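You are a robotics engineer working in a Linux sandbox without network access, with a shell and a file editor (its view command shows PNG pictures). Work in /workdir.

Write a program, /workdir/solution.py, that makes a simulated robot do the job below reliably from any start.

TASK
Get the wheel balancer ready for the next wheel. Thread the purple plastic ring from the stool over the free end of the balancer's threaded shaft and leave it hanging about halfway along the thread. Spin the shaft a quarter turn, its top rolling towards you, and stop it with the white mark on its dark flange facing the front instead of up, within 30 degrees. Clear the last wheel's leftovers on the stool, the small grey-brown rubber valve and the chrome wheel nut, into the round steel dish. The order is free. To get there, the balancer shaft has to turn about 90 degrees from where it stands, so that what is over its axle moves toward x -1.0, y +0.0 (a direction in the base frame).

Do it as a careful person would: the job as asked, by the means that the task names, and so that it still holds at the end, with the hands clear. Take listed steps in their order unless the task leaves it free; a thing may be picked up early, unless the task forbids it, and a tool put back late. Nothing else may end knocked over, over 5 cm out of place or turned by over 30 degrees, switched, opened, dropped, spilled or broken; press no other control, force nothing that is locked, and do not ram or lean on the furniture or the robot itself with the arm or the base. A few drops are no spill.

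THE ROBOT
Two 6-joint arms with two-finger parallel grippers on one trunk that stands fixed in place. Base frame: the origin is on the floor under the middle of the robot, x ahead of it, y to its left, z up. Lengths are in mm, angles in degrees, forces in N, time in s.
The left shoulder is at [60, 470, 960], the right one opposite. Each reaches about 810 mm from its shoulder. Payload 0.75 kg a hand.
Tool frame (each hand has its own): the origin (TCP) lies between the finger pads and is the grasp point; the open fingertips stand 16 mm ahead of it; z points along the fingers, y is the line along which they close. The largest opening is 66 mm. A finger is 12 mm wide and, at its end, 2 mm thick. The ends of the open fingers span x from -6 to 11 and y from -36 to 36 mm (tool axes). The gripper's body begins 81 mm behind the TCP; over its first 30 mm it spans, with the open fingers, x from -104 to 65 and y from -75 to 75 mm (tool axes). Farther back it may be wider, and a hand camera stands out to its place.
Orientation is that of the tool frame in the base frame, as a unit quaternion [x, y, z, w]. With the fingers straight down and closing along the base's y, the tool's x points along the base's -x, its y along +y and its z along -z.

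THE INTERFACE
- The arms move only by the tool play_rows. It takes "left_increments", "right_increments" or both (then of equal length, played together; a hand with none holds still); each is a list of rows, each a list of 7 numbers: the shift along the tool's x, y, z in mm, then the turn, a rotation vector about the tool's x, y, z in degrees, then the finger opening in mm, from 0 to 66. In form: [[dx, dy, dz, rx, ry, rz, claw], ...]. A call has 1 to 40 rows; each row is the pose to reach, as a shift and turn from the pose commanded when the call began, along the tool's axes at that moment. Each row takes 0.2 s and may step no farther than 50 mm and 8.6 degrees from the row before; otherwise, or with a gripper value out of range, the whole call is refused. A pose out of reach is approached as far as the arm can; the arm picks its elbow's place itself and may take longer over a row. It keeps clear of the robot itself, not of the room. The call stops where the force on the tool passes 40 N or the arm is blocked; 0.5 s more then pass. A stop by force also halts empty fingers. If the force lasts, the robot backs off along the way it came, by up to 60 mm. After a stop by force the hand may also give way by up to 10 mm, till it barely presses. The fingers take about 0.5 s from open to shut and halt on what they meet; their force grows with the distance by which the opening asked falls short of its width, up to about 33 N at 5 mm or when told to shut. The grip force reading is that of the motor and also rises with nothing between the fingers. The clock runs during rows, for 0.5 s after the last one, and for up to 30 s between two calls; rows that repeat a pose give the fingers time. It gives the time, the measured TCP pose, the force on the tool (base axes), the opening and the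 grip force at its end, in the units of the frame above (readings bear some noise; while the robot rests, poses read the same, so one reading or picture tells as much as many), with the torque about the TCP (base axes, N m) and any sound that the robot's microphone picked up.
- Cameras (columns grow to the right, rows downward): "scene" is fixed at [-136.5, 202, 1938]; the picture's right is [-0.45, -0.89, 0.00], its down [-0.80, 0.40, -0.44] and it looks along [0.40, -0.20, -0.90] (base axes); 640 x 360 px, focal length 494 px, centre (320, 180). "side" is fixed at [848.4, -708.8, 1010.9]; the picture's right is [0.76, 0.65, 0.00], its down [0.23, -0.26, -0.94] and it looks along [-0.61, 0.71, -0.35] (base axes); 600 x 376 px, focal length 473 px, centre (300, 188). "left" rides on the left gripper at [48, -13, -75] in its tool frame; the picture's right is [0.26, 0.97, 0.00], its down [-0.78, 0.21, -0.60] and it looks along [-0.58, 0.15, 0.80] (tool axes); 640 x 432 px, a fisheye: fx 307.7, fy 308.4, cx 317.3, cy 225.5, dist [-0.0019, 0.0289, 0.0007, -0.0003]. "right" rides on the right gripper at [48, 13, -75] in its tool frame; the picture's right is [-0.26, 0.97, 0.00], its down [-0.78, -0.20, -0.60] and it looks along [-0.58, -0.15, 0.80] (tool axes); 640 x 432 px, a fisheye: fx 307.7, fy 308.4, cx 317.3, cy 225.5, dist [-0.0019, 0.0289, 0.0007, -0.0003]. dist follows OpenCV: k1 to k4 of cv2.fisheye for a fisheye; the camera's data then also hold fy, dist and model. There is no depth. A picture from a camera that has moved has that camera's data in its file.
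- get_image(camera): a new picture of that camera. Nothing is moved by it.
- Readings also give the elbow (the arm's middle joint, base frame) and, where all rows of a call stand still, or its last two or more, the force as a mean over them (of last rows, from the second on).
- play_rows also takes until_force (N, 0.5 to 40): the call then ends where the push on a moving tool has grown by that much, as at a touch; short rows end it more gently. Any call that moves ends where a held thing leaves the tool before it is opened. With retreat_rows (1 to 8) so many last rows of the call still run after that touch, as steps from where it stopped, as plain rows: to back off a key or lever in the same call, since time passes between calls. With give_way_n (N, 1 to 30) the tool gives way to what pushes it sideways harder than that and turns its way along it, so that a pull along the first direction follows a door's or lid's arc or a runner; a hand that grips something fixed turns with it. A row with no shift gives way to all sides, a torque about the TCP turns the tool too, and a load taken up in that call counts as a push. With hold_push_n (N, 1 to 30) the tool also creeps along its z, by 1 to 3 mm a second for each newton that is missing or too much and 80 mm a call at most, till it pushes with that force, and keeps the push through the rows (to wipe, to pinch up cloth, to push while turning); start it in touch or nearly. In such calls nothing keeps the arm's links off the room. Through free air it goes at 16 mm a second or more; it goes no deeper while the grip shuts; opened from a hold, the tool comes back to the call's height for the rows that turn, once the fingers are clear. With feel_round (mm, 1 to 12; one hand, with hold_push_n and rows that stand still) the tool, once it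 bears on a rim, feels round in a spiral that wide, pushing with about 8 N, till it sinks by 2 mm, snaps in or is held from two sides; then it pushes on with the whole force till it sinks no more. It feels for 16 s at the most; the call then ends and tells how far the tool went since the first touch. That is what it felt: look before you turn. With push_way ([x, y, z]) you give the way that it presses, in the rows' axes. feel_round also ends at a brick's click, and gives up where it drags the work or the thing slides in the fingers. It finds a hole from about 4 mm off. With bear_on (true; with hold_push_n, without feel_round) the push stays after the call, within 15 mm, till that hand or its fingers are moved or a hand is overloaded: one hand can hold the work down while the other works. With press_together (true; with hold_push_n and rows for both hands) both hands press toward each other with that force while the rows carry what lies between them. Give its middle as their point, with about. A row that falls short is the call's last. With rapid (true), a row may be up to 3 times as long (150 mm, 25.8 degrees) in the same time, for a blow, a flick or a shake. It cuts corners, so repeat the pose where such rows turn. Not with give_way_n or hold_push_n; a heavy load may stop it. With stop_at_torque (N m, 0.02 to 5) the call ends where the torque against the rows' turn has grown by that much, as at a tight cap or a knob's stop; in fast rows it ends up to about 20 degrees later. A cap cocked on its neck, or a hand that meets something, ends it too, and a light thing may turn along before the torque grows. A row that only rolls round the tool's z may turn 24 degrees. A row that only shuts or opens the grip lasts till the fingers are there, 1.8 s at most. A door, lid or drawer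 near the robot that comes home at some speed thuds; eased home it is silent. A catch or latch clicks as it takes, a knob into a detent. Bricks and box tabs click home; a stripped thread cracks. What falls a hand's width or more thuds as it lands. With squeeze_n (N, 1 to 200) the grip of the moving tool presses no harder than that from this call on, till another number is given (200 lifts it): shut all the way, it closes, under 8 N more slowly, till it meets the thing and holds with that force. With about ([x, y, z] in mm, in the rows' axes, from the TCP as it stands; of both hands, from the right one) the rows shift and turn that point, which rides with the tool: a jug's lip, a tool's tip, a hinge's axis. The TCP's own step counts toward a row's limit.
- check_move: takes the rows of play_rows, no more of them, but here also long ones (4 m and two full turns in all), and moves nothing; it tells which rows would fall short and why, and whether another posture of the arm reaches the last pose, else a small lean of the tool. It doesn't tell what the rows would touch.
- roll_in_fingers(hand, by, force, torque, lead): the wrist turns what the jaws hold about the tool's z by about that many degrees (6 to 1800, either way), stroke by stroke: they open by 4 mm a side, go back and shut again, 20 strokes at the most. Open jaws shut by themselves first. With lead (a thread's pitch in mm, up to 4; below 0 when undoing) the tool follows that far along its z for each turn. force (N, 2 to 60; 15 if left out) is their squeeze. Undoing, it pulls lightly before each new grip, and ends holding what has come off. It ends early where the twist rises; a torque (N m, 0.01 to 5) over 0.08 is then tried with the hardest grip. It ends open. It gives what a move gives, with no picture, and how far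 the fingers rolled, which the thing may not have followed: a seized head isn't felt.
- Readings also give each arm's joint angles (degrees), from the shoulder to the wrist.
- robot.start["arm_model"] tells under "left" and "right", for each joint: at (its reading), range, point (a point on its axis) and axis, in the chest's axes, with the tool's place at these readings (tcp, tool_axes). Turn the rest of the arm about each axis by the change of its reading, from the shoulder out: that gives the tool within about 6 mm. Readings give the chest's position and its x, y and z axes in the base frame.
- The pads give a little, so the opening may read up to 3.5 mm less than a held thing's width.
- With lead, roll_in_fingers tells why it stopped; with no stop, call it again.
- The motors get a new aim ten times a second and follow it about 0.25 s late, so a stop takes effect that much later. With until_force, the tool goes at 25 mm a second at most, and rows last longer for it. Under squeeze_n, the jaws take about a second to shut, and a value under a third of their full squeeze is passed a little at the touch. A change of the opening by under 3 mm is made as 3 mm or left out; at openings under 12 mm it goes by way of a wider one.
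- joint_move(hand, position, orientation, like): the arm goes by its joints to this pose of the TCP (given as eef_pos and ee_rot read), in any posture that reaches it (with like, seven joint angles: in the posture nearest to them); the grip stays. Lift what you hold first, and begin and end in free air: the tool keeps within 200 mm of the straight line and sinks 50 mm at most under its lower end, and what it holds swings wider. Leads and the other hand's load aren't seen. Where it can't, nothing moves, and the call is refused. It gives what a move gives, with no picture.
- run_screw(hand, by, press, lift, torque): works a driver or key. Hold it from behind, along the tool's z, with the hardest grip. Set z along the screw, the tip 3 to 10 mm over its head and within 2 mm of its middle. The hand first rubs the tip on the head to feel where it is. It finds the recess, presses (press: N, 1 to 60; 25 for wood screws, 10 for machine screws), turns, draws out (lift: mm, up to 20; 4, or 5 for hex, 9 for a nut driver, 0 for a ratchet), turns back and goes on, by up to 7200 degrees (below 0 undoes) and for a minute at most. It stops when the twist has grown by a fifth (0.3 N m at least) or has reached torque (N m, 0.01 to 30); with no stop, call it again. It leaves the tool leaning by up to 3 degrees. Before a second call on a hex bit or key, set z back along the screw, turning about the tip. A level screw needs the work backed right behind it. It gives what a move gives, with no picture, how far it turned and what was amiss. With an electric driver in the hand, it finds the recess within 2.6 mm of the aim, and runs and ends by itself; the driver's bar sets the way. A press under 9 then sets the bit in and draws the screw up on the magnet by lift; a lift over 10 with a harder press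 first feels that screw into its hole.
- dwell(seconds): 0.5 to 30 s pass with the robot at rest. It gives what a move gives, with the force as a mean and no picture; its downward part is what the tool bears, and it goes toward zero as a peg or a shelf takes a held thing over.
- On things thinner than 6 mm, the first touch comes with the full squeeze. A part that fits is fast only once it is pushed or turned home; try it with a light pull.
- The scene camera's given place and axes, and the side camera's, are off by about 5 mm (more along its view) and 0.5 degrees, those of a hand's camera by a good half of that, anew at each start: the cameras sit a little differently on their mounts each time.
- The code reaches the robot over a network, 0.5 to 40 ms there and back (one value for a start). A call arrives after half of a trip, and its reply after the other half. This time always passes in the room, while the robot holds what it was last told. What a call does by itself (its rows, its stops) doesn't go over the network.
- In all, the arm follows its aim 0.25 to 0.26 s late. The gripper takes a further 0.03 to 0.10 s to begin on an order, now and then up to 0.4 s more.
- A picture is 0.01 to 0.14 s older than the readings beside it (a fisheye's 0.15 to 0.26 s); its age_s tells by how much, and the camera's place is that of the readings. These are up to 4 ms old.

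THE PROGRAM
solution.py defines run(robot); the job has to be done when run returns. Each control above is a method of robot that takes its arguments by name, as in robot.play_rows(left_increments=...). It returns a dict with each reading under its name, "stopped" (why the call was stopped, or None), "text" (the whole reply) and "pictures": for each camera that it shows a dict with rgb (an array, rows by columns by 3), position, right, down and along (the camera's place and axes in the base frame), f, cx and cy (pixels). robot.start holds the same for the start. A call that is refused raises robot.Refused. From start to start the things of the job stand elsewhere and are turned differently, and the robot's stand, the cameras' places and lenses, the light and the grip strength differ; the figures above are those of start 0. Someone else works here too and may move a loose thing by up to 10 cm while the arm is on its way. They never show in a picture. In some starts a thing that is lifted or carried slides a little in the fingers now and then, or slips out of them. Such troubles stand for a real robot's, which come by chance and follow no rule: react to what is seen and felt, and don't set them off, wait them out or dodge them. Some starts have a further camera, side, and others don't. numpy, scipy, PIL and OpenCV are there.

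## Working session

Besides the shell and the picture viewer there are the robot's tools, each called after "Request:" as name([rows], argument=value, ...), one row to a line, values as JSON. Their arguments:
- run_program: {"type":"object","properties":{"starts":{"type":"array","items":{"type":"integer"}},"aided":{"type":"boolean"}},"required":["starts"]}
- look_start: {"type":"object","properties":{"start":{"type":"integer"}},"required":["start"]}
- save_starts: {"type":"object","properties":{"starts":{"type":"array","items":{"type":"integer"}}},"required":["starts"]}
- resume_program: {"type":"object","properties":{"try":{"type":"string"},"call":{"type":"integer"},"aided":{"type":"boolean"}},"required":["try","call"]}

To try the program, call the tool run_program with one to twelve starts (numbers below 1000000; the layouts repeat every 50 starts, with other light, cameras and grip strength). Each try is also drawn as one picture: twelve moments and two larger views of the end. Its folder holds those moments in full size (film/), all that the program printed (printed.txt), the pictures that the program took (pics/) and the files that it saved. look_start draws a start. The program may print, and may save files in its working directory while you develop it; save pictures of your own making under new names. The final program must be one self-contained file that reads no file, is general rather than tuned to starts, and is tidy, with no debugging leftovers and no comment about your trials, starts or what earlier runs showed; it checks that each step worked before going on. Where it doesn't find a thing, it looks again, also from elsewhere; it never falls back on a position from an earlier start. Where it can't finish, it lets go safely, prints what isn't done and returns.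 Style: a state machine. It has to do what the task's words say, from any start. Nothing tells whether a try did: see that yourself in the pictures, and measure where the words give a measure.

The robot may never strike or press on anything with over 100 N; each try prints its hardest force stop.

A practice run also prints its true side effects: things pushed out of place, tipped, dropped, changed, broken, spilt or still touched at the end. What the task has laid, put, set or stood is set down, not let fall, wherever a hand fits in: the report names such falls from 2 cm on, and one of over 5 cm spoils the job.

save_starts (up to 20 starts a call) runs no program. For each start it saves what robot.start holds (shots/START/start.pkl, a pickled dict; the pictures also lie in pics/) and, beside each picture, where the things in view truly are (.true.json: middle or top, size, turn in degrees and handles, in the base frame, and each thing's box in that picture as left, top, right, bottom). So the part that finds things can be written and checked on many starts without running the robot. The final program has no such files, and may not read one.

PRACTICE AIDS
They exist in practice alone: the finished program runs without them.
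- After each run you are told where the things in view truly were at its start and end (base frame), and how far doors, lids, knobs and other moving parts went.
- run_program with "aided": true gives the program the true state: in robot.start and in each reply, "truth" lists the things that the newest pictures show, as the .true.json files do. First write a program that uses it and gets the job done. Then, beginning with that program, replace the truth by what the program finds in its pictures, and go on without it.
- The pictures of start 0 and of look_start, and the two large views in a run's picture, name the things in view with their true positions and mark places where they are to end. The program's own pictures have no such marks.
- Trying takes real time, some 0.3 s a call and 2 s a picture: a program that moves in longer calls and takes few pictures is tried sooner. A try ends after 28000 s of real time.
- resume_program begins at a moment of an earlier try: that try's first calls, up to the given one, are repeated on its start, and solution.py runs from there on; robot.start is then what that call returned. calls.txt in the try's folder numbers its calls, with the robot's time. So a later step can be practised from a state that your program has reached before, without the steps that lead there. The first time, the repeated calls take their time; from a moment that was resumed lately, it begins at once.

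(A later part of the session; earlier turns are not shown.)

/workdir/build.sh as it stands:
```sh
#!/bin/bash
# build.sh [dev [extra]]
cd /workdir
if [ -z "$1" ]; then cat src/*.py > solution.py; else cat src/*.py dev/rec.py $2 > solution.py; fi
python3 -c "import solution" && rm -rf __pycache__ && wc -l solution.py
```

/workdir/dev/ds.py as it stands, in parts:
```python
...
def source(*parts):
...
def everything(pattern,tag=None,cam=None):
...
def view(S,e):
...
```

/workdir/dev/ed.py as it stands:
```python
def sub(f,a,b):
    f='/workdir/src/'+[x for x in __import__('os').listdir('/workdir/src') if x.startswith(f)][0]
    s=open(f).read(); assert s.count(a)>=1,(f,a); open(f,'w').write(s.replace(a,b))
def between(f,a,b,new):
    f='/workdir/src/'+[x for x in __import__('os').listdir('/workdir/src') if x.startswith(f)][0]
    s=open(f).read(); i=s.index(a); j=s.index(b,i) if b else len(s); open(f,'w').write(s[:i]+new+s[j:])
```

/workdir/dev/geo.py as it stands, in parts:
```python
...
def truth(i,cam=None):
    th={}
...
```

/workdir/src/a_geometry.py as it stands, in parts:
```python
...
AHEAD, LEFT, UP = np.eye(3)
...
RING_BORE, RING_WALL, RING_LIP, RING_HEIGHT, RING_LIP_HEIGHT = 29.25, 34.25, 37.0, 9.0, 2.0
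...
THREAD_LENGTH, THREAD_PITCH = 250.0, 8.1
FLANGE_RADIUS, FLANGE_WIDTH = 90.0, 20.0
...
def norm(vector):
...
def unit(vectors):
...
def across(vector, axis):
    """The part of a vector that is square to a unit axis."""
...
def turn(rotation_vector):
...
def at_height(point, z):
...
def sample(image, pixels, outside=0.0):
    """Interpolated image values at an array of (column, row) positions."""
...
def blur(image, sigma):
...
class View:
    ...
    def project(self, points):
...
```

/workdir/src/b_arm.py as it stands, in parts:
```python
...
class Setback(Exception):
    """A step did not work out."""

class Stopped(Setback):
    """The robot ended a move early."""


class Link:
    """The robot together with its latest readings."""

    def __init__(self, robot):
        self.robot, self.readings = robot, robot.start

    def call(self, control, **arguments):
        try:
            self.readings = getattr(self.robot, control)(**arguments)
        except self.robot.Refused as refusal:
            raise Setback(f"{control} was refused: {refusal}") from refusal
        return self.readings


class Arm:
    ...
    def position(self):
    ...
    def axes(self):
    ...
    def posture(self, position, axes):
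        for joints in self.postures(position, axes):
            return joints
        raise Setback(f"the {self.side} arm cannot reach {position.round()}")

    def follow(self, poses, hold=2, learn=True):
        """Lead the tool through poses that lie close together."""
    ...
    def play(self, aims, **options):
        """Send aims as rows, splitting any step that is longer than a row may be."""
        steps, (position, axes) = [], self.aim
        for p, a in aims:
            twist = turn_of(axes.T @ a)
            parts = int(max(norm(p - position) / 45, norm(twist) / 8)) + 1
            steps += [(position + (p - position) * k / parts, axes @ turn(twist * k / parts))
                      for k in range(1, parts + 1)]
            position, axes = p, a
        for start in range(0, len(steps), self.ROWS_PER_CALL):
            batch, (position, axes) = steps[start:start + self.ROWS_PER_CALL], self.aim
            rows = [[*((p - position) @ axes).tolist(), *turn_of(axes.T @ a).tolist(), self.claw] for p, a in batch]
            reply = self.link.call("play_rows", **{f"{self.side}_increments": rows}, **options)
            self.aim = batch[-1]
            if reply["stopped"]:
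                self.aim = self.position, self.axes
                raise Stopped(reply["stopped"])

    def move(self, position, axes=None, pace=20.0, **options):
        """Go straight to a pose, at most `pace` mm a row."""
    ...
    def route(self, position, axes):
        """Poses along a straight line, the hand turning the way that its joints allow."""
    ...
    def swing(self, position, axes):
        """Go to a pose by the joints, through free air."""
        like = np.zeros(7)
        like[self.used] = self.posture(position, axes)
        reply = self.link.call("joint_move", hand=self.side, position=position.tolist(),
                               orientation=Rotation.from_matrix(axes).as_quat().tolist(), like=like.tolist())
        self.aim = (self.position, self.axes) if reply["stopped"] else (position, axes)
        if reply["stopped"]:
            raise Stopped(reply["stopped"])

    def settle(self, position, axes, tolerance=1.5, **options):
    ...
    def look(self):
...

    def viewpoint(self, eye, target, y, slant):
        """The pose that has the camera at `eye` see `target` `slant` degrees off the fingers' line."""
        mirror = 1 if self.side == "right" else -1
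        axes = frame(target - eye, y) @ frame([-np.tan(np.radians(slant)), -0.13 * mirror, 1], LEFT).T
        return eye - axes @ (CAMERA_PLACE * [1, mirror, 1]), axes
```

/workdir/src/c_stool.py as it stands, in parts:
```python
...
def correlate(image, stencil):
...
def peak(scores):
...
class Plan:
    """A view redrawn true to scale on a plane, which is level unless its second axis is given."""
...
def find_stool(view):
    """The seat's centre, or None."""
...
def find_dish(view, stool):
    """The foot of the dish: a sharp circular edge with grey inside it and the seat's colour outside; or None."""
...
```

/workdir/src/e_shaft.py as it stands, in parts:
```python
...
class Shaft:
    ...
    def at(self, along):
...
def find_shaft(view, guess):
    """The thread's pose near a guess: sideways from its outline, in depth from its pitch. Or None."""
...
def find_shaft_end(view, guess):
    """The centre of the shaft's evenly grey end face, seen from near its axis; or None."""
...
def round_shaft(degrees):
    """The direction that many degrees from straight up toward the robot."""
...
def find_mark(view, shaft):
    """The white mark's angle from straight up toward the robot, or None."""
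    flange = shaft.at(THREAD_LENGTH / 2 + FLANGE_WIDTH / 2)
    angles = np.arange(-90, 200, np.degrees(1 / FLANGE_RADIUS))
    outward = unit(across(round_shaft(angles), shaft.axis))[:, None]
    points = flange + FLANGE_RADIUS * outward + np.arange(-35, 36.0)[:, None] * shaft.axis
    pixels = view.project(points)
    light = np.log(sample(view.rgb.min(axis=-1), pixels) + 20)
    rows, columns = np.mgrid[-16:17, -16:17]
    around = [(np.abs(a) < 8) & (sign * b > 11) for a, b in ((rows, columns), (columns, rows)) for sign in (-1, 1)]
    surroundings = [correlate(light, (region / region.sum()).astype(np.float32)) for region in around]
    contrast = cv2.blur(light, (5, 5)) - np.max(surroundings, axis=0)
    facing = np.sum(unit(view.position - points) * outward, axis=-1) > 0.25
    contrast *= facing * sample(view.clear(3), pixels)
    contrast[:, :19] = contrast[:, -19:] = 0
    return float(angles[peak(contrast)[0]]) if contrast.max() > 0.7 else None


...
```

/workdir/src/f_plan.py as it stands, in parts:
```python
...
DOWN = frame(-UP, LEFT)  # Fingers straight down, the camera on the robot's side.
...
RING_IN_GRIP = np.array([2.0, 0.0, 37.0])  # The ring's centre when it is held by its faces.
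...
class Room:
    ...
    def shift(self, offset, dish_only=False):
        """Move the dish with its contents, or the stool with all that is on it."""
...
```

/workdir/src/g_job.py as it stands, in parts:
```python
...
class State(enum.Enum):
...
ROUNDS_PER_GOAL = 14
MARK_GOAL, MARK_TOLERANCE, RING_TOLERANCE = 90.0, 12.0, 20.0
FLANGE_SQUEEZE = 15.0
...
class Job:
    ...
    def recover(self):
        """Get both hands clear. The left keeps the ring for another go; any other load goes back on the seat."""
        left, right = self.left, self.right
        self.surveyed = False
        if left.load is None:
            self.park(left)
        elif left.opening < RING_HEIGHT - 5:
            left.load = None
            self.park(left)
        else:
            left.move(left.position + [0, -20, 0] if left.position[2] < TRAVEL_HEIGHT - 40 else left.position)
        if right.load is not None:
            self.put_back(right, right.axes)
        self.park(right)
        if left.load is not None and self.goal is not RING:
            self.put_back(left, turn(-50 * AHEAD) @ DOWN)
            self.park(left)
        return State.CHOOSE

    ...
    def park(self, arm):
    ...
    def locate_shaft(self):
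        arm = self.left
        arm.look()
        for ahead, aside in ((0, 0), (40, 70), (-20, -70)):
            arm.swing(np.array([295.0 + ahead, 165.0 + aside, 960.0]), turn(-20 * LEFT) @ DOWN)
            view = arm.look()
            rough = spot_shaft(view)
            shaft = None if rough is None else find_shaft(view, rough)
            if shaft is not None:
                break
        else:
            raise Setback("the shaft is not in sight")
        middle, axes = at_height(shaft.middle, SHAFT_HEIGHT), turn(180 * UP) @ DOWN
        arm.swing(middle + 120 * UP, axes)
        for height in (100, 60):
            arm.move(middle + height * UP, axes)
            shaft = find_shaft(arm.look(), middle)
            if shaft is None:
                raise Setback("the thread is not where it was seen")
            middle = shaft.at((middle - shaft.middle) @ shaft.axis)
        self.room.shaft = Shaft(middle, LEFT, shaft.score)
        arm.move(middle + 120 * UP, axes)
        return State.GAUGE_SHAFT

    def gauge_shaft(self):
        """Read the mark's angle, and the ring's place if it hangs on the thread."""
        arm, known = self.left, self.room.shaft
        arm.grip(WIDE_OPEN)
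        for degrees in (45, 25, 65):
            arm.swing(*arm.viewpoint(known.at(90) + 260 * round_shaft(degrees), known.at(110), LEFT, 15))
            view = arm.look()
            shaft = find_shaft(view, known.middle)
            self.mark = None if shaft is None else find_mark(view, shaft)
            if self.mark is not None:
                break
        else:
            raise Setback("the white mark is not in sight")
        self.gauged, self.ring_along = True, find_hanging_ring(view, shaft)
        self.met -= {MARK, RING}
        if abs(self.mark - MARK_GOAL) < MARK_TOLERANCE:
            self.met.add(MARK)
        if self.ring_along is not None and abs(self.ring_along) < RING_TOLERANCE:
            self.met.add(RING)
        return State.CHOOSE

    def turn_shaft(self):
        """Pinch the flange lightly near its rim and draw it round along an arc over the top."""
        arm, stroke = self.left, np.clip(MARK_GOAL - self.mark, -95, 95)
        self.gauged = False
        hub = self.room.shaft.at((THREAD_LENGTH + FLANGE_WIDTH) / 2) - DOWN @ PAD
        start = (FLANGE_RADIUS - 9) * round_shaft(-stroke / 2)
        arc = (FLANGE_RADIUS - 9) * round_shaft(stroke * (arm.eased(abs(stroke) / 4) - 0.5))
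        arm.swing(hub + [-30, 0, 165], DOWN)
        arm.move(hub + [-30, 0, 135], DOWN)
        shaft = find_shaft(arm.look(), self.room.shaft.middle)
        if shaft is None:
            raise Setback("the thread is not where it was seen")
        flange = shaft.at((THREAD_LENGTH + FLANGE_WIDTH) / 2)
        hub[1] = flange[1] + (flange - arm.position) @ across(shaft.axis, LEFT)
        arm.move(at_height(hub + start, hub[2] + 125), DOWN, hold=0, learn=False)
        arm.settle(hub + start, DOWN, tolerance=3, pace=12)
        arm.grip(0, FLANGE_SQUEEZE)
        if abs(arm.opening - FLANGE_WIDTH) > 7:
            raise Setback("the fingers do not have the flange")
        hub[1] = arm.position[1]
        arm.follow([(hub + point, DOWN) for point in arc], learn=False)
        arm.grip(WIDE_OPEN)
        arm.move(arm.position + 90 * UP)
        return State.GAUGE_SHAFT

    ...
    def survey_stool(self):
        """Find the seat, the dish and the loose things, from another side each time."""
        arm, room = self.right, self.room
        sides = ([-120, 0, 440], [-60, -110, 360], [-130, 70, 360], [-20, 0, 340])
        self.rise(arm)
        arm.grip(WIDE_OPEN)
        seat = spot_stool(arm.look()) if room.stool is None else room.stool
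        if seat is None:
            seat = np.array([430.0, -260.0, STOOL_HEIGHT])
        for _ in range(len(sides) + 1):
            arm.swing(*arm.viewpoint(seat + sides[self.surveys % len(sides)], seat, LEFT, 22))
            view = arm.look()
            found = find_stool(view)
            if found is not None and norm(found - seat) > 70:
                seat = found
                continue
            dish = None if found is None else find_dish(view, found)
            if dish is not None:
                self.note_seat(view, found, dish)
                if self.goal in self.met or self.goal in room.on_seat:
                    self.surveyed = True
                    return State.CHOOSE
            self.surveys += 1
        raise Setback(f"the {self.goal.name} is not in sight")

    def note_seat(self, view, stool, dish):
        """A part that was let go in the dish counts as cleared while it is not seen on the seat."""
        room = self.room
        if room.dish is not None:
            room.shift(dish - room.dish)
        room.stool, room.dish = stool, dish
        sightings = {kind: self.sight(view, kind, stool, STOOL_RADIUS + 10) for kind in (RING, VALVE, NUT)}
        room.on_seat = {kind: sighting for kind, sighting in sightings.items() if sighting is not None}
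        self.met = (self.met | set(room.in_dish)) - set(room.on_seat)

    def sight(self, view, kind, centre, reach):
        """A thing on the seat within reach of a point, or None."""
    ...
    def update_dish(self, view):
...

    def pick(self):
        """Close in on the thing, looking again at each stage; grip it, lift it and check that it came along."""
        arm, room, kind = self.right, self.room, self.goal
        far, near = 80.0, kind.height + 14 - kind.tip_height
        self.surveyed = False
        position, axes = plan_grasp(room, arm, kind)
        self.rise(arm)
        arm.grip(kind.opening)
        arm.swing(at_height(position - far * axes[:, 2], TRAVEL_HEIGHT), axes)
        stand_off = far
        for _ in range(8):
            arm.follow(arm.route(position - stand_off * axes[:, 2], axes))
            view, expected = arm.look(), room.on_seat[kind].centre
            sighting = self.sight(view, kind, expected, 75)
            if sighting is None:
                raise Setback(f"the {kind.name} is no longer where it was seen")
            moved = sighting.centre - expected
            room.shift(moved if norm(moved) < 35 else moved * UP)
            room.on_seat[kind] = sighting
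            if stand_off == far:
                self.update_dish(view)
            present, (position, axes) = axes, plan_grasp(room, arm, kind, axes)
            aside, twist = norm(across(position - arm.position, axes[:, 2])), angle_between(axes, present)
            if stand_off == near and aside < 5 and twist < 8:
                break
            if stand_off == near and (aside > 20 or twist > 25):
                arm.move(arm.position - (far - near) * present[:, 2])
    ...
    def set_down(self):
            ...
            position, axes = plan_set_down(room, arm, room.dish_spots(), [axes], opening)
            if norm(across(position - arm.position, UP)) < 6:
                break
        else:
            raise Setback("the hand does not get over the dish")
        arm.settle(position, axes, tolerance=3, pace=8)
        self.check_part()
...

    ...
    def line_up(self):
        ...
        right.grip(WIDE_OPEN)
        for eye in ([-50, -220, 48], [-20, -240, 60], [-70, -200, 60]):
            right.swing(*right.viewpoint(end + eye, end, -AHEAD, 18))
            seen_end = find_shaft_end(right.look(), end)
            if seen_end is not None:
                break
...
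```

```bash
cd /workdir && sed -n 10,45p runs/013_start2/log.txt | cut -c1-170; echo; grep -n -A22 'turn_shaft' runs/013_start5/log.txt | cut -c1-170 | head -60;  python3 dev/ds.py '013_start2' 'gauge_shaft' 3 0.7 '0:3'
```

```text
9   l at [369.2 108.  805.7] err [ -2.8   2.6 -11.7] F [ -2.   4. -10.] w 65.9 j [  50.   37.   85.   -0.   60. -131.]
10   l grip 66.0 -> 65.9 0.0 F [ -2.   3. -10.]
12 LOOK left gauge_shaft mark  {}
      find_shaft Shaft(middle=([377.7,  94.9, 701.7]), axis=([-0.,  1.,  0.]), score=0.20016154646873474)  0.1s
      find_mark -2.146471413273815  0.0s
      find_hanging_ring None  0.0s
14   l at [345.3 240.7 832.7] err [1.3 0.3 0.3] F [ 3. -2.  6.] w 65.9 j [ 39.  16. 115.  -0.  49.  39.]
15 LOOK left turn_shaft mark  {}
      find_shaft Shaft(middle=([375.7, 101.3, 693.1]), axis=([-0.,  1.,  0.]), score=0.1854276955127716)  0.1s
16   l at [429.9 232.1 819.3] err [-2.4 -0.  -3.1] F [-14.   8.   1.] w 65.9 j [33. 29. 96. -0. 55. 33.]
17   l at [431.6 233.5 752.5] err [-0.7  1.4 -1.1] F [ 4. -2.  6.] w 65.9 j [32. 37. 98.  0. 46. 33.]
18   l grip 0 -> 22.3 13.2 F [ 3. -6.  3.]
20   l at [322.5 229.2 756.1] err [ 6.8 -0.2  2.5] F [11. -3.  6.] w 22.3 j [ 43.  26. 120.  -0.  33.  43.]
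21   l grip 66.0 -> 65.9 0.0 F [ 2. -2. -1.]
22   l at [317.5 226.6 846.4] err [-5.  -2.6  0.4] F [ -3.   1. -10.] w 65.9 j [ 43.  12. 118.   0.  49.  43.]
23   l grip 66.0 -> 65.9 0.0 F [-4.  2. -9.]
25 LOOK left gauge_shaft mark  {}
      find_shaft Shaft(middle=([375.6,  93.3, 700.9]), axis=([-0.,  1., -0.]), score=0.21136385202407837)  0.2s
      find_mark None  0.0s
27 LOOK left gauge_shaft mark  {}
      find_shaft Shaft(middle=([376.3, 101.2, 695.6]), axis=([-0.,  1.,  0.]), score=0.21101588010787964)  0.1s
      find_mark None  0.0s
31   l grip 66.0 -> 65.9 0.0 F [-2.  1. -8.]
33 LOOK left gauge_shaft mark  {}
      find_shaft Shaft(middle=([375. ,  95.3, 700. ]), axis=([-0.,  1., -0.]), score=0.2027093917131424)  0.2s
      find_mark None  0.0s
35 LOOK left gauge_shaft mark  {}
      find_shaft Shaft(middle=([375.3, 100.2, 695.4]), axis=([-0.,  1.,  0.]), score=0.20476998388767242)  0.1s
      find_mark None  0.0s
38   l grip 66.0 -> 65.9 0.2 F [-2.  1. -9.]
40 LOOK left gauge_shaft mark  {}
      find_shaft Shaft(middle=([373.6,  96.3, 698.6]), axis=([-0.,  1., -0.]), score=0.20813770592212677)  0.1s
      find_mark None  0.0s
42 LOOK left gauge_shaft mark  {}
      find_shaft Shaft(middle=([374.5, 101.2, 695. ]), axis=([-0.,  1.,  0.]), score=0.21953898668289185)  0.2s
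      find_mark None  0.0s

17:15 LOOK left turn_shaft mark  {}
18-      find_shaft Shaft(middle=([466.1, 159.3, 688.1]), axis=([0.1, 1. , 0.1]), score=0.19813215732574463)  0.2s
19-16   l at [531.3 289.3 817.7] err [-3.2  2.  -2.6] F [-21.   7.   2.] w 66.1 j [21. 40. 77. -0. 64. 21.]
20-17   l at [533.4 289.2 748.1] err [-1.1  1.9 -1.9] F [-16.   7.   5.] w 66.1 j [21. 47. 77. -0. 56. 21.]
21-18   l grip 0 -> 23.5 15.2 F [-11.  -1.   3.]
22-20   l at [420.  277.3 754.3] err [ 4.9 -1.   4.3] F [ 7. -0.  7.] w 23.2 j [ 28.  32. 108.  -0.  39.  27.]
23-21   l grip 66.0 -> 66.1 0.1 F [1. 2. 4.]
24-22   l at [413.9 277.3 837.1] err [-1.  -0.7 -3.2] F [ -3.   3. -10.] w 66.1 j [ 29.  21. 106.  -0.  53.  29.]
25-23   l grip 66.0 -> 66.1 0.0 F [ -3.   2. -10.]
26-25 LOOK left gauge_shaft mark  {}
27-      find_shaft Shaft(middle=([465.1, 130.6, 697.7]), axis=([0.1, 1. , 0. ]), score=0.23319540917873383)  0.2s
28-      find_mark None  0.0s
29-27 LOOK left gauge_shaft mark  {}
30-      find_shaft Shaft(middle=([467.3, 146.6, 693. ]), axis=([0.1, 1. , 0.1]), score=0.2222895622253418)  0.1s
31-      find_mark None  0.0s
32-29 LOOK left gauge_shaft mark  {}
33-      find_shaft Shaft(middle=([458.2, 120.5, 696.4]), axis=([0.1, 1. , 0. ]), score=0.2150644063949585)  0.2s
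34-      find_mark 99.07607239317156  0.0s
35-      find_hanging_ring None  0.0s
36-30   r grip 66.0 -> 66.1 0.0 F [-2. -1.  1.]
37-31 LOOK right survey_stool ring  {'ring': ([380.0, -179.0, 640.0], 0)}
38-33 LOOK right survey_stool ring  {'ring': ([380.0, -179.0, 640.0], 0)}
39-      find_stool [ 421.9 -245.8  635. ]  0.0s
--
116:86 LOOK left turn_shaft mark  {}
117-      find_shaft Shaft(middle=([464.2, 160.9, 687.9]), axis=([0.1, 1. , 0.1]), score=0.18573415279388428)  0.1s
118-87   l at [460.4 292.  818. ] err [-4.9  3.1 -2.3] F [-16.   6.   2.] w 65.8 j [24. 29. 97. -0. 55. 24.]
119-88   l at [464.  291.1 774.4] err [-1.3  2.2 -1.3] F [-6.  2.  4.] w 65.8 j [24. 35. 97. -0. 49. 24.]
120-89   l grip 0 -> 23.5 14.7 F [-6. -6.  1.]
121-90   l at [477.2 278.3 774.4] err [-7.2 -0.1 -1.3] F [-22.   8.   6.] w 23.2 j [25. 37. 92.  0. 52. 24.]
122-91   l grip 66.0 -> 66.1 0.1 F [-14.   6.   3.]
123-92   l at [477.9 282.7 862.5] err [-2.8  2.4 -1.7] F [ -3.   1. -10.] w 66.1 j [24. 28. 89.  0. 64. 24.]
124-93   l grip 66.0 -> 66.1 0.1 F [ -3.   0. -10.]
125-95 LOOK left gauge_shaft mark  {}
126-      find_shaft Shaft(middle=([461.7, 131.6, 697. ]), axis=([0.1, 1. , 0. ]), score=0.1893504112958908)  0.1s
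127-      find_mark 91.43663512476058  0.0s
128-      find_hanging_ring -2.6690090858784394  0.0s
129-96   r at [ 437.7 -134.1  752.9] err [-0.9 -1.  -1.8] F [ 10.   6. -13.] w 66.1 j [  25.   47.  106.  101.   48. -148.]
130-97   r at [ 437.4 -135.9  803.3] err [-0.3 -1.8 -1.7] F [ 11.   6. -12.] w 66.1 j [  25.   38.  109.   95.   47. -140.]
131-98   r grip 66.0 -> 66.1 0.0 F [ 11.   5. -11.]
132-100 LOOK right survey_stool valve  {'alve': ([413.0, -368.0, 644.0], 0)}
133-      find_stool [ 437.1 -268.7  635. ]  0.0s
134-      find_dish [ 515.9 -219.9  635. ]  0.1s
135-      find_ring Ring(centre=([449.6,  22.7, 771.4]), normal=([0., 0., 1.]), quality=(0.9438798074485389)) tool [-128.   259.3  216.7] n [  8.2   6.8 -56. ] 0.3s
136-      find_valve Sighting(centre=([ 395.9, -383.9,  635. ]), score=0.5398539900779724, axis=([0., 1., 0.]))  0.9s
137-      find_standing_nut Sighting(centre=([ 484.8, -359.3,  635. ]), score=0.8739466667175293, axis=None)  0.1s
138-      plan_grasp [ 395.9 -381.9  654. ] y [-57.   0.   0.] z [  0.   0. -57.] 0.0s
3
```

View /workdir/m.png

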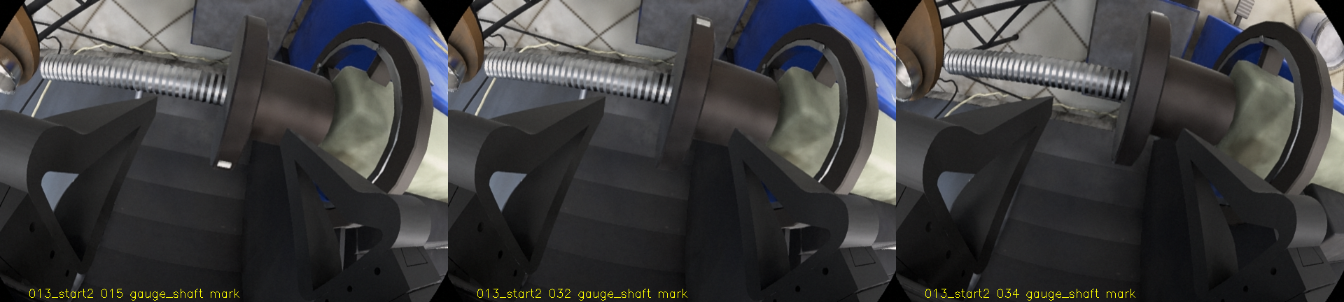

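```bash
cd /workdir && cat > dev/t_mark.py <<'E'
from ds import *
import geo
S=source(); globals().update({k:v for k,v in S.__dict__.items() if not k.startswith('_')})
E=everything(sys.argv[1],'gauge_shaft'); ims=[]; cnt={}
for e in E:
    cnt[e['run']]=cnt.get(e['run'],0)+1
    if cnt[e['run']]>int(sys.argv[2]): continue
    v=view(S,e); v.position+=v.tool_axes@e['mount']
    X,P=geo.truth(int(e['run'].split('start')[1])%50)['balancer shaft']['pivot'][:2]
    sh=find_shaft(v,np.array([X,P-170,700.]))
    if sh is None: print(e['run'],'no shaft'); continue
    m=find_mark(v,sh); tr=e['truth'].get('balancer shaft',{}).get('now')
    print(e['run'],tr,m and round(m),getattr(S,'LAST',None),end=' | ')
    flange = sh.at(135); angles = np.arange(-60, 140, np.degrees(1 / 90))
    outward = unit(across(round_shaft(angles), sh.axis))[:, None]
    points = flange + 90 * outward + np.arange(-35, 36.0)[:, None] * sh.axis
    im=sample(v.rgb,v.project(points))[...,::-1].astype(np.uint8).copy()
    if m is not None: cv2.circle(im,(3,int(np.argmin(abs(angles-m)))),3,(0,0,255),-1)
    ims.append(im)
n=24; ims+= [ims[0]*0]*(-len(ims)%n) if len(ims)>n else []
cv2.imwrite('m.png',np.vstack([np.hstack(ims[i:i+n]) for i in range(0,len(ims),n)]))
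E
python3 dev/t_mark.py '013*' 4
```

```text
013_start2 0.0 -3 None | 013_start2 94.3 None None | 013_start2 94.3 None None | 013_start2 94.3 None None | 013_start4 0.0 -8 None | 013_start4 95.4 None None | 013_start4 95.4 None None | 013_start4 95.4 None None | 013_start5 0.0 -6 None | 013_start5 99.4 None None | 013_start5 99.4 None None | 013_start5 99.4 99 None | 013_start6 0.0 -9 None | 013_start6 96.6 None None | 013_start6 96.6 None None | 013_start6 96.6 None None | 
```

View /workdir/m.png

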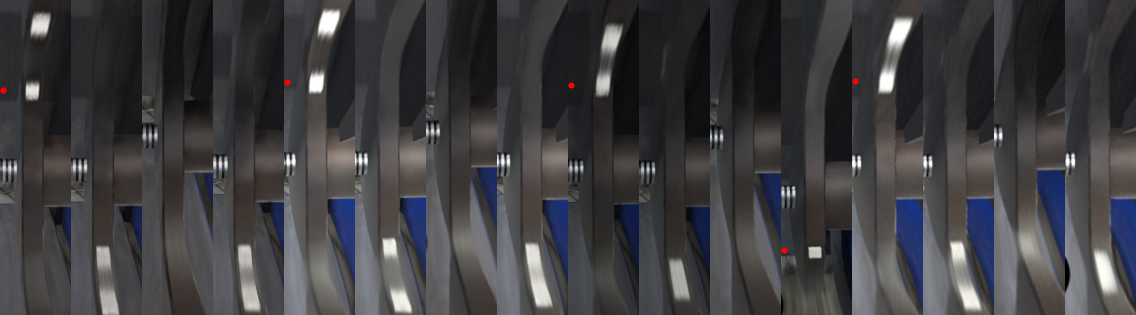

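```bash
cd /workdir && python3 - <<'E'
import sys; sys.path.insert(0,'dev')
from ed import *
between('e','    rows, columns = np.mgrid[-16:17, -16:17]','    facing =','''    rows, columns = np.mgrid[-22:23, -10:11]
    margins = [(np.abs(rows) < 4) & (sign * columns > 7) for sign in (-1, 1)]
    onward = [(np.abs(columns) < 5) & (sign * rows > 6) for sign in (-1, 1)]
    around = [correlate(light, (region / region.sum()).astype(np.float32)) for region in margins + onward]
    contrast = cv2.blur(light, (7, 5)) - np.max([*around[:2], np.minimum(*around[2:])], axis=0)
''')
sub('e',"    return float(angles[peak(contrast)[0]]) if contrast.max() > 0.7 else None","    global LAST; c2=contrast.copy(); c2[max(0,peak(contrast)[0]-25):peak(contrast)[0]+25]=0; LAST=round(float(contrast.max()),2),round(float(c2.max()),2)\n    return float(angles[peak(contrast)[0]]) if contrast.max() > 0.45 else None")
E
python3 dev/t_mark.py '01[23]*' 4
```

```text
012_start2 0.0 0 (1.43, 0.23) | 012_start2 0.0 -4 (1.37, 0.18) | 012_start2 0.0 0 (1.41, 0.19) | 012_start2 0.0 -4 (1.41, 0.19) | 012_start4 0.0 -7 (1.12, 0.14) | 012_start4 0.0 -6 (1.21, 0.14) | 012_start4 0.0 -3 (1.14, 0.14) | 012_start4 0.0 -7 (1.21, 0.15) | 013_start2 0.0 -1 (1.41, 0.2) | 013_start2 94.3 100 (0.88, 0.24) | 013_start2 94.3 None (0.35, 0.32) | 013_start2 94.3 98 (0.87, 0.22) | 013_start4 0.0 -10 (1.11, 0.14) | 013_start4 95.4 95 (0.79, 0.13) | 013_start4 95.4 None (0.41, 0.18) | 013_start4 95.4 98 (0.78, 0.11) | 013_start5 0.0 -3 (1.28, 0.12) | 013_start5 99.4 None (0.11, 0.1) | 013_start5 99.4 None (0.41, 0.16) | 013_start5 99.4 100 (1.25, 0.2) | 013_start6 0.0 -5 (1.15, 0.16) | 013_start6 96.6 98 (0.84, 0.15) | 013_start6 96.6 None (0.19, 0.15) | 013_start6 96.6 None (0.13, 0.1) | 
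```

```bash
cd /workdir && grep -n -B12 -A8 'STOP' runs/013_start6/log.txt | cut -c1-200; grep -n 'pick valve' -A3 runs/013_start6/log.txt | cut -c1-200 | head -30; grep -n -A26 'set_down' runs/013_start4/log.txt | cut -c1-170 | head -40
```

```text
284-253   r grip 44.0 -> 44.1 0.0 F [12.  5.  1.]
285-255   r at [ 433.4 -373.   738.8] err [-0.7 -1.3  0.8] F [1. 1. 5.] w 44.1 j [ 14.  32. 112.   0.  36.  -0.]
286-256 LOOK right pick wheel nut 80.0 {' nut': ([446.0, -379.0, 650.0], 0)}
287-      find_standing_nut Sighting(centre=([ 444.9, -378.8,  635. ]), score=1.2028584480285645, axis=None)  0.1s
288-      find_dish [ 452.6 -247.8  635. ]  0.1s
289-      plan_grasp [ 446.8 -378.3  658. ] y [-14.8  55.1   0. ] z [  0.   0. -57.] 0.1s
290-257   r at [ 447.5 -377.5  695.8] err [0.7 0.8 0.8] F [-11.  -2.   8.] w 44.1 j [ 13.  40. 108.   0.  32.  -1.]
291-258 LOOK right pick wheel nut 37.0 {' nut': ([446.0, -379.0, 650.0], 0)}
292-      find_standing_nut Sighting(centre=([ 445.9, -379.9,  635. ]), score=1.1121025085449219, axis=None)  0.1s
293-      plan_grasp [ 447.8 -379.3  658. ] y [-14.8  55.1   0. ] z [  0.   0. -57.] 0.1s
294-259   r at [ 447.9 -378.9  657.1] err [ 0.1  0.4 -0.9] F [-10.  -2.   9.] w 44.1 j [ 13.  47. 106.   0.  28.  -2.]
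295-260   r grip 0 -> 18.1 30.1 F [-10.  -2.  10.]
296:261 STOP 285.7 stopped in row 8 (right hand): the held thing left the tool; the commanded pose is now the measured one
297-      plan_set_down [ 446.9 -375.1  660. ] y [-14.7  55.1  -0. ] z [  0.1   0.  -57. ] 0.1s
298-262   r at [ 454.1 -378.9  731.4] err [4.5 0.6 7.4] F [11.  0. -9.] w 0.0 j [ 13.  35. 108.  -0.  36.  -2.]
299-263   r at [ 453.3 -373.8  731. ] err [6.4 1.3 7. ] F [2. 0. 4.] w 0.0 j [ 14.  35. 108.  -0.  35.  -1.]
300-264   r at [ 452.8 -373.3  664.2] err [5.9 1.8 4.2] F [-8. -2.  9.] w 0.0 j [ 14.  46. 105.   0.  28.  -1.]
301-265   r at [ 450.1 -374.   661.6] err [3.2 1.1 1.6] F [2. 1. 4.] w 0.0 j [ 14.  46. 106.   0.  27.  -1.]
302-266   r at [ 446.3 -374.8  660.2] err [-0.6  0.3  0.2] F [1. 0. 4.] w 0.0 j [ 14.  46. 106.  -0.  28.  -1.]
303-267   r grip 20.0 -> 19.9 0.1 F [-6. -2.  2.]
304-268   r at [ 450.3 -374.5  688.9] err [4.4 0.5 3.7] F [ 11.   2. -11.] w 19.9 j [ 14.  42. 107.  -0.  31.  -1.]
226:221 LOOK right pick valve 80.0 {'alve': ([286.0, -387.0, 644.0], 0)}
227-      find_valve Sighting(centre=([ 285.4, -384.5,  635. ]), score=0.6067530512809753, axis=([0.9, 0.4, 0. ]))  0.9s
228-      find_dish None  0.1s
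229-      plan_grasp [ 289.7 -382.6  654.5] y [-23.2  52.1  -0. ] z [-12.6  -5.6 -55.3] 0.0s
--
231:223 LOOK right pick valve 80.0 {'alve': ([286.0, -387.0, 644.0], 0)}
232-      find_valve Sighting(centre=([ 284.9, -385.2,  635. ]), score=0.6116361618041992, axis=([0.9, 0.4, 0. ]))  0.8s
233-      find_dish None  0.1s
234-      plan_grasp [ 289.2 -383.3  654.5] y [-23.2  52.1  -0. ] z [-12.6  -5.6 -55.3] 0.0s
--
236:225 LOOK right pick valve 29.0 {'alve': ([316.0, -331.0, 644.0], 0)}
237-      find_valve Sighting(centre=([ 320.3, -393.7,  635. ]), score=0.026948196813464165, axis=([ 1. , -0.1,  0. ]))  0.9s
238-226   r at [ 295.6 -381.2  703.9] err [-2.8 -2.1 -2.7] F [  2.   1. -11.] w 34.0 j [ 21.  32. 130.  -2.  33.  -1.]
239-227   r at [ 296.  -381.8  804.6] err [ 0.4 -0.6 -0.4] F [-2. -2. -9.] w 34.0 j [ 21.  13. 130.  -1.  52.  -2.]
--
250:235 LOOK right pick valve 80.0 {'alve': ([316.0, -331.0, 644.0], 0)}
251-      find_valve Sighting(centre=([ 314.3, -329.6,  635. ]), score=0.6165468692779541, axis=([0.9, 0.4, 0. ]))  0.8s
252-      find_dish [ 456.3 -247.8  635. ]  0.1s
253-      plan_grasp [ 316.1 -328.7  654. ] y [-23.2  52.1   0. ] z [  0.   0. -57.] 0.0s
--
255:237 LOOK right pick valve 80.0 {'alve': ([316.0, -331.0, 644.0], 0)}
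256-      find_valve Sighting(centre=([ 314.4, -331.4,  635. ]), score=0.6326575875282288, axis=([0.9, 0.4, 0. ]))  0.9s
257-      find_dish [ 456.5 -243.7  635. ]  0.1s
258-      plan_grasp [ 317.4 -330.1  654.4] y [-23.2  52.1  -0. ] z [ -6.3  -2.8 -56.6] 0.0s
--
260:239 LOOK right pick valve 29.0 {'alve': ([316.0, -331.0, 644.0], 0)}
261-      find_valve Sighting(centre=([ 315.3, -331.4,  635. ]), score=0.6459512710571289, axis=([0.9, 0.4, 0. ]))  0.8s
262-      plan_grasp [ 317.1 -330.6  654. ] y [-23.2  52.1   0. ] z [  0.   0. -57.] 0.0s
263-240   r at [ 316.7 -329.8  653.4] err [-0.4  0.8 -0.6] F [5. 2. 4.] w 34.0 j [ 29.  41. 129.   0.  10.   4.]
241:      plan_set_down [ 440.3 -220.6  670. ] y [33.7 46.   0.2] z [  0.1   0.2 -57. ] 0.1s
242-228   r at [ 437.1 -222.4  718.1] err [-3.2 -1.8 -1.9] F [-12.  -7.   5.] w 12.9 j [33. 43. 94.  0. 43. 69.]
243:229 LOOK right set_down valve  {'alve': ([438.0, -223.0, 708.0], 3)}
244-      find_dish [ 442.  -240.8  635. ]  0.1s
245:      plan_set_down [ 428.9 -233.6  670. ] y [33.7 46.   0.2] z [  0.1   0.2 -57. ] 0.0s
246-230   r at [ 427.4 -235.   715.9] err [-1.5 -1.4 -4.1] F [13.  9. -9.] w 12.9 j [32. 41. 99.  1. 40. 68.]
247:231 LOOK right set_down valve  {'alve': ([429.0, -235.0, 706.0], 2)}
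248-      find_dish [ 444.4 -243.2  635. ]  0.1s
249:      plan_set_down [ 431.3 -236.   670. ] y [33.7 46.   0.2] z [  0.1   0.2 -57. ] 0.0s
250-232   r at [ 429.8 -237.4  669.4] err [-1.5 -1.4 -0.6] F [-9. -6.  8.] w 12.9 j [32. 49. 96.  0. 36. 69.]
251-233   r grip 25.1 -> 25.0 0.1 F [-7. -4.  6.]
252-234   r at [ 430.9 -237.1  742.7] err [-0.2 -0.9 -1.8] F [ 8.  6. -9.] w 25.0 j [32. 38. 99.  1. 44. 68.]
253-235   r at [ 431.1 -237.3  767. ] err [ 0.1 -0.1 -0.7] F [11.  7. -8.] w 25.0 j [32. 35. 99.  0. 46. 68.]
254-236   r at [ 430.  -238.8  803.5] err [-1.1 -1.5 -1.5] F [-0.  0. -9.] w 25.0 j [32. 30. 98.  0. 52. 69.]
255-237   r grip 66.0 -> 66.0 0.0 F [ 2.  0. -7.]
256-239 LOOK right survey_stool valve  {'alve': ([431.0, -237.0, 658.0], 0)}
257-      find_stool [ 365.1 -215.5  635. ]  0.0s
258-      find_dish [ 416.3 -214.7  635. ]  0.1s
259-      find_ring Ring(centre=([ 283.3, -154.9,  653.6]), normal=([ 0., -0.,  1.]), quality=(1.0)) tool [-33.2  24.7 332.1] n [  5.    2.6 -56.7] 0.4s
260-      find_valve Sighting(centre=([ 504.7, -133.4,  635. ]), score=0.06667754054069519, axis=([-0.2, -1. ,  0. ]))  0.9s
261-      find_standing_nut Sighting(centre=([ 365.2, -320.1,  635. ]), score=0.6905722618103027, axis=None)  0.1s
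262-      plan_grasp [ 366.9 -319.1  658. ] y [-28.5  49.4   0. ] z [  0.   0. -57.] 0.1s
263-240   r grip 44.0 -> 43.9 0.1 F [ 7.  6. -1.]
264-242   r at [ 369.1 -318.8  737.7] err [ 2.2  0.3 -0.3] F [-0.  2.  6.] w 43.9 j [ 26.  28. 122.   0.  30.  -4.]
265-243 LOOK right pick wheel nut 80.0 {' nut': ([397.0, -350.0, 650.0], 0)}
266-      find_standing_nut Sighting(centre=([ 393. , -349.4,  635. ]), score=1.4603533744812012, axis=None)  0.1s
267-      find_dish [ 452.3 -243.5  635. ]  0.1s
268-      plan_grasp [ 394.7 -348.4  658. ] y [-28.5  49.4   0. ] z [  0.   0. -57.] 0.1s
269-244   r at [ 395.9 -347.5  739. ] err [1.2 0.9 1. ] F [-11.  -3.   4.] w 43.9 j [ 20.  29. 119.   0.  31. -10.]
270-245 LOOK right pick wheel nut 80.0 {' nut': ([397.0, -350.0, 650.0], 0)}
271-      find_standing_nut Sighting(centre=([ 396.7, -348.4,  635. ]), score=1.208193302154541, axis=None)  0.1s
272-      find_dish None  0.1s
273-      plan_grasp [ 398.5 -347.4  658. ] y [-28.5  49.4   0. ] z [  0.   0. -57.] 0.1s
274-246   r at [ 399.  -347.3  696.3] err [0.5 0.1 1.3] F [-9. -2.  8.] w 43.9 j [ 20.  37. 117.  -0.  26. -10.]
275-247 LOOK right pick wheel nut 37.0 {' nut': ([397.0, -350.0, 650.0], 0)}
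--
281:      plan_set_down [ 473.5 -235.3  675.9] y [-28.5  49.4  -0.1] z [  8.9   5.1 -56.1] 0.3s
282-251   r at [ 472.8 -235.8  724.7] err [-0.7 -0.5 -1.2] F [-12.  -8.   6.] w 20.7 j [29. 41. 98.  0. 31. -1.]
283:252 LOOK right set_down wheel nut  {' nut': ([471.0, -234.0, 715.0], 10)}
284-      find_dish [ 448.5 -243.2  635. ]  0.1s
```

```bash
cd /workdir && python3 - <<'E'
import sys; sys.path.insert(0,'dev')
from ds import *
S=source()
E=[e for e in everything('013_start6','nut','right') if e['truth']['chrome wheel nut']['centre'][2]<648]
print(len(E),E[0]['truth']['chrome wheel nut'],[e['tag'] for e in E if 'pick' in e['tag']])
ims=[]
for e in E[:4]+[e for e in E if 'pick' in e['tag']]:
    v=view(S,e); v.position+=v.tool_axes@e['mount']
    p=S.Plan(v,np.array([410,-396,645.]),70,0.4); ims.append(p.rgb[::-1,::-1,::-1].astype(np.uint8))
cv2.imwrite('m.png',np.vstack([np.hstack(ims[:3]),np.hstack(ims[3:6])]))
E
```

```text
56 {'name': 'chrome wheel nut', 'centre': [410.0, -396.0, 645.0], 'size': [22.0, 19.0, 30.0], 'yaw': 107.0, 'tilt': 90, 'foot_top_z': [631.0, 659.0]} ['pick wheel nut 80.0', 'pick wheel nut 80.0']
```

View /workdir/m.png

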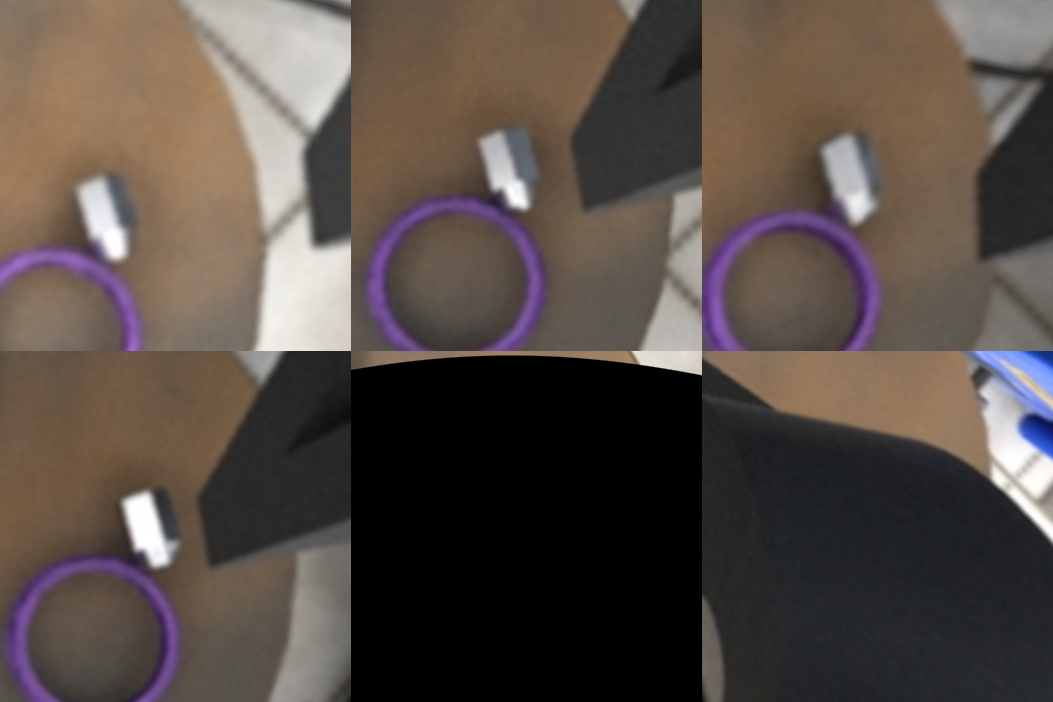

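```bash
cd /workdir && python3 - <<'E'
import sys; sys.path.insert(0,'dev')
from ed import *
sub('e','> 0.25\n    contrast *=','> 0.1\n    contrast *=')
sub('e','points = flange + FLANGE_RADIUS * outward','points = flange + (FLANGE_RADIUS + 2) * outward')
sub('b','''class Link:''','''class OutOfReach(Setback):
    """A move was not begun."""


class Link:''')
sub('b','raise Setback(f"{control} was refused','raise OutOfReach(f"{control} was refused')
sub('b','raise Setback(f"the {self.side} arm cannot','raise OutOfReach(f"the {self.side} arm cannot')
sub('b','''            self.aim = batch[-1]
            if reply["stopped"]:
                self.aim = self.position, self.axes
                raise Stopped(reply["stopped"])
''','''            self.arrive(reply, batch[-1])

    def arrive(self, reply, aim):
        reason = reply["stopped"]
        self.aim = (self.position, self.axes) if reason else aim
        if reason and "left the tool" in reason:
            self.load = None
        if reason:
            raise Setback(reason)
''')
sub('b','''        self.aim = (self.position, self.axes) if reply["stopped"] else (position, axes)
        if reply["stopped"]:
            raise Stopped(reply["stopped"])
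''','''        self.arrive(reply, (position, axes))
''')
sub('b','''class Stopped(Setback):
    """The robot ended a move early."""


''','')
sub('b','''    def viewpoint(self''','''    def views(self, poses):
        """A picture from each of the poses that the arm can swing to."""
        for pose in poses:
            try:
                self.swing(*pose)
            except OutOfReach:
                continue
            yield self.look()

    def viewpoint(self''')
sub('g','MARK_GOAL, MARK_TOLERANCE, RING_TOLERANCE = 90.0, 12.0, 20.0','MARK_GOAL, MARK_TOLERANCE, RING_TOLERANCE = 90.0, 15.0, 20.0')
sub('g','np.clip(MARK_GOAL - self.mark, -95, 95)','np.clip(MARK_GOAL - self.mark, -88, 88)')
sub('g','''        for ahead, aside in ((0, 0), (40, 70), (-20, -70)):
            arm.swing(np.array([295.0 + ahead, 165.0 + aside, 960.0]), turn(-20 * LEFT) @ DOWN)
            view = arm.look()
''','''        places = np.array([(295.0, 165, 960), (335, 235, 960), (275, 95, 960)])
        for view in arm.views((place, turn(-20 * LEFT) @ DOWN) for place in places):
''')
sub('g','''        for degrees in (45, 25, 65):
            arm.swing(*arm.viewpoint(known.at(90) + 260 * round_shaft(degrees), known.at(110), LEFT, 15))
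            view = arm.look()
''','''        eyes = known.at(90) + 260 * round_shaft([47, 60, 40, 25])
        for view in arm.views(arm.viewpoint(eye, known.at(110), LEFT, 15) for eye in eyes):
''')
sub('g','''        for eye in ([-50, -220, 48], [-20, -240, 60], [-70, -200, 60]):
            right.swing(*right.viewpoint(end + eye, end, -AHEAD, 18))
            seen_end = find_shaft_end(right.look(), end)
''','''        eyes = end + [(-50, -220, 48), (-20, -240, 60), (-70, -200, 60)]
        for view in right.views(right.viewpoint(eye, end, -AHEAD, 18) for eye in eyes):
            seen_end = find_shaft_end(view, end)
''')
between('g','        if left.load is None:\n            self.park(left)','        if right.load is not None:\n            self.put_back','''        if left.opening < RING_HEIGHT - 5:
            left.load = None
        if left.load is None:
            self.park(left)
        else:
            ring = left.position + left.axes @ RING_IN_GRIP
            too_near = (ring - self.room.shaft.at(-THREAD_LENGTH / 2 - 40)) @ LEFT
            left.move(left.position - max(too_near, 0) * LEFT, pace=8)
''')
between('g','        for _ in range(len(sides) + 1):','    def note_seat','''        for _ in range(len(sides) + 1):
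            order = np.roll(sides, -self.surveys, axis=0)
            view = next(arm.views(arm.viewpoint(seat + side, seat, LEFT, 22) for side in order), None)
            stool = None if view is None else find_stool(view)
            if stool is not None and norm(stool - seat) > 70:
                seat = stool
                continue
            dish = None if stool is None else find_dish(view, stool)
            if dish is not None:
                self.note_seat(view, stool, dish)
                if self.goal in self.met or self.goal in room.on_seat:
                    self.surveyed = True
                    return State.CHOOSE
            self.surveys += 1
        raise Setback(f"the {self.goal.name} is not in sight")

''')
sub('g','sides = ([-120, 0, 440], [-60, -110, 360], [-130, 70, 360], [-20, 0, 340])','sides = np.array([(-120, 0, 440), (-60, -110, 360), (-130, 70, 360), (-40, 0, 320)])')
between('g','        stand_off = far\n','            present, (position','''        stand_off, drift = far, 65.0
        for _ in range(8):
            arm.follow(arm.route(position - stand_off * axes[:, 2], axes))
            self.look_closer(drift, around=stand_off == far)
            drift = 20.0
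''')
sub('g','''    def pick(self):''','''    def look_closer(self, drift, around):
        """Find the thing anew, and the things around it. A shift within `drift` is the arm's and applies to all."""
        room, kind, view = self.room, self.goal, self.right.look()
        expected = room.on_seat[kind].centre
        sighting = self.sight(view, kind, expected, 75)
        if sighting is None:
            raise Setback(f"the {kind.name} is no longer where it was seen")
        moved = sighting.centre - expected
        room.shift(moved if norm(moved) < drift else moved * UP)
        room.on_seat[kind] = sighting
        if around:
            self.update_dish(view)
            for other, known in room.on_seat.items():
                if other is not kind and norm(known.centre - sighting.centre) < 110:
                    room.on_seat[other] = self.sight(view, other, known.centre, 50) or known

    def pick(self):''')
sub('g','''            if norm(across(position - arm.position, UP)) < 6:
                break
        else:
            raise Setback("the hand does not get over the dish")
''','''            if norm(across(position - arm.position, UP)) < 15:
                break
        else:
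            raise Setback("the hand does not get over the dish")
        arm.move(at_height(position, arm.position[2]), axes, hold=0, learn=False)
''')
E
python3 dev/t_mark.py '013*' 4; ./build.sh dev
```

```text
013_start2 0.0 2 (1.43, 0.19) | 013_start2 94.3 97 (0.88, 0.23) | 013_start2 94.3 None (0.36, 0.31) | 013_start2 94.3 95 (0.85, 0.23) | 013_start4 0.0 -5 (1.17, 0.19) | 013_start4 95.4 91 (0.8, 0.12) | 013_start4 95.4 None (0.43, 0.24) | 013_start4 95.4 94 (0.77, 0.16) | 013_start5 0.0 -3 (1.34, 0.12) | 013_start5 99.4 104 (0.83, 0.17) | 013_start5 99.4 None (0.41, 0.17) | 013_start5 99.4 98 (1.25, 0.25) | 013_start6 0.0 -2 (1.21, 0.19) | 013_start6 96.6 94 (0.91, 0.16) | 013_start6 96.6 None (0.41, 0.18) | 013_start6 96.6 100 (0.8, 0.15) | 1564 solution.py
```

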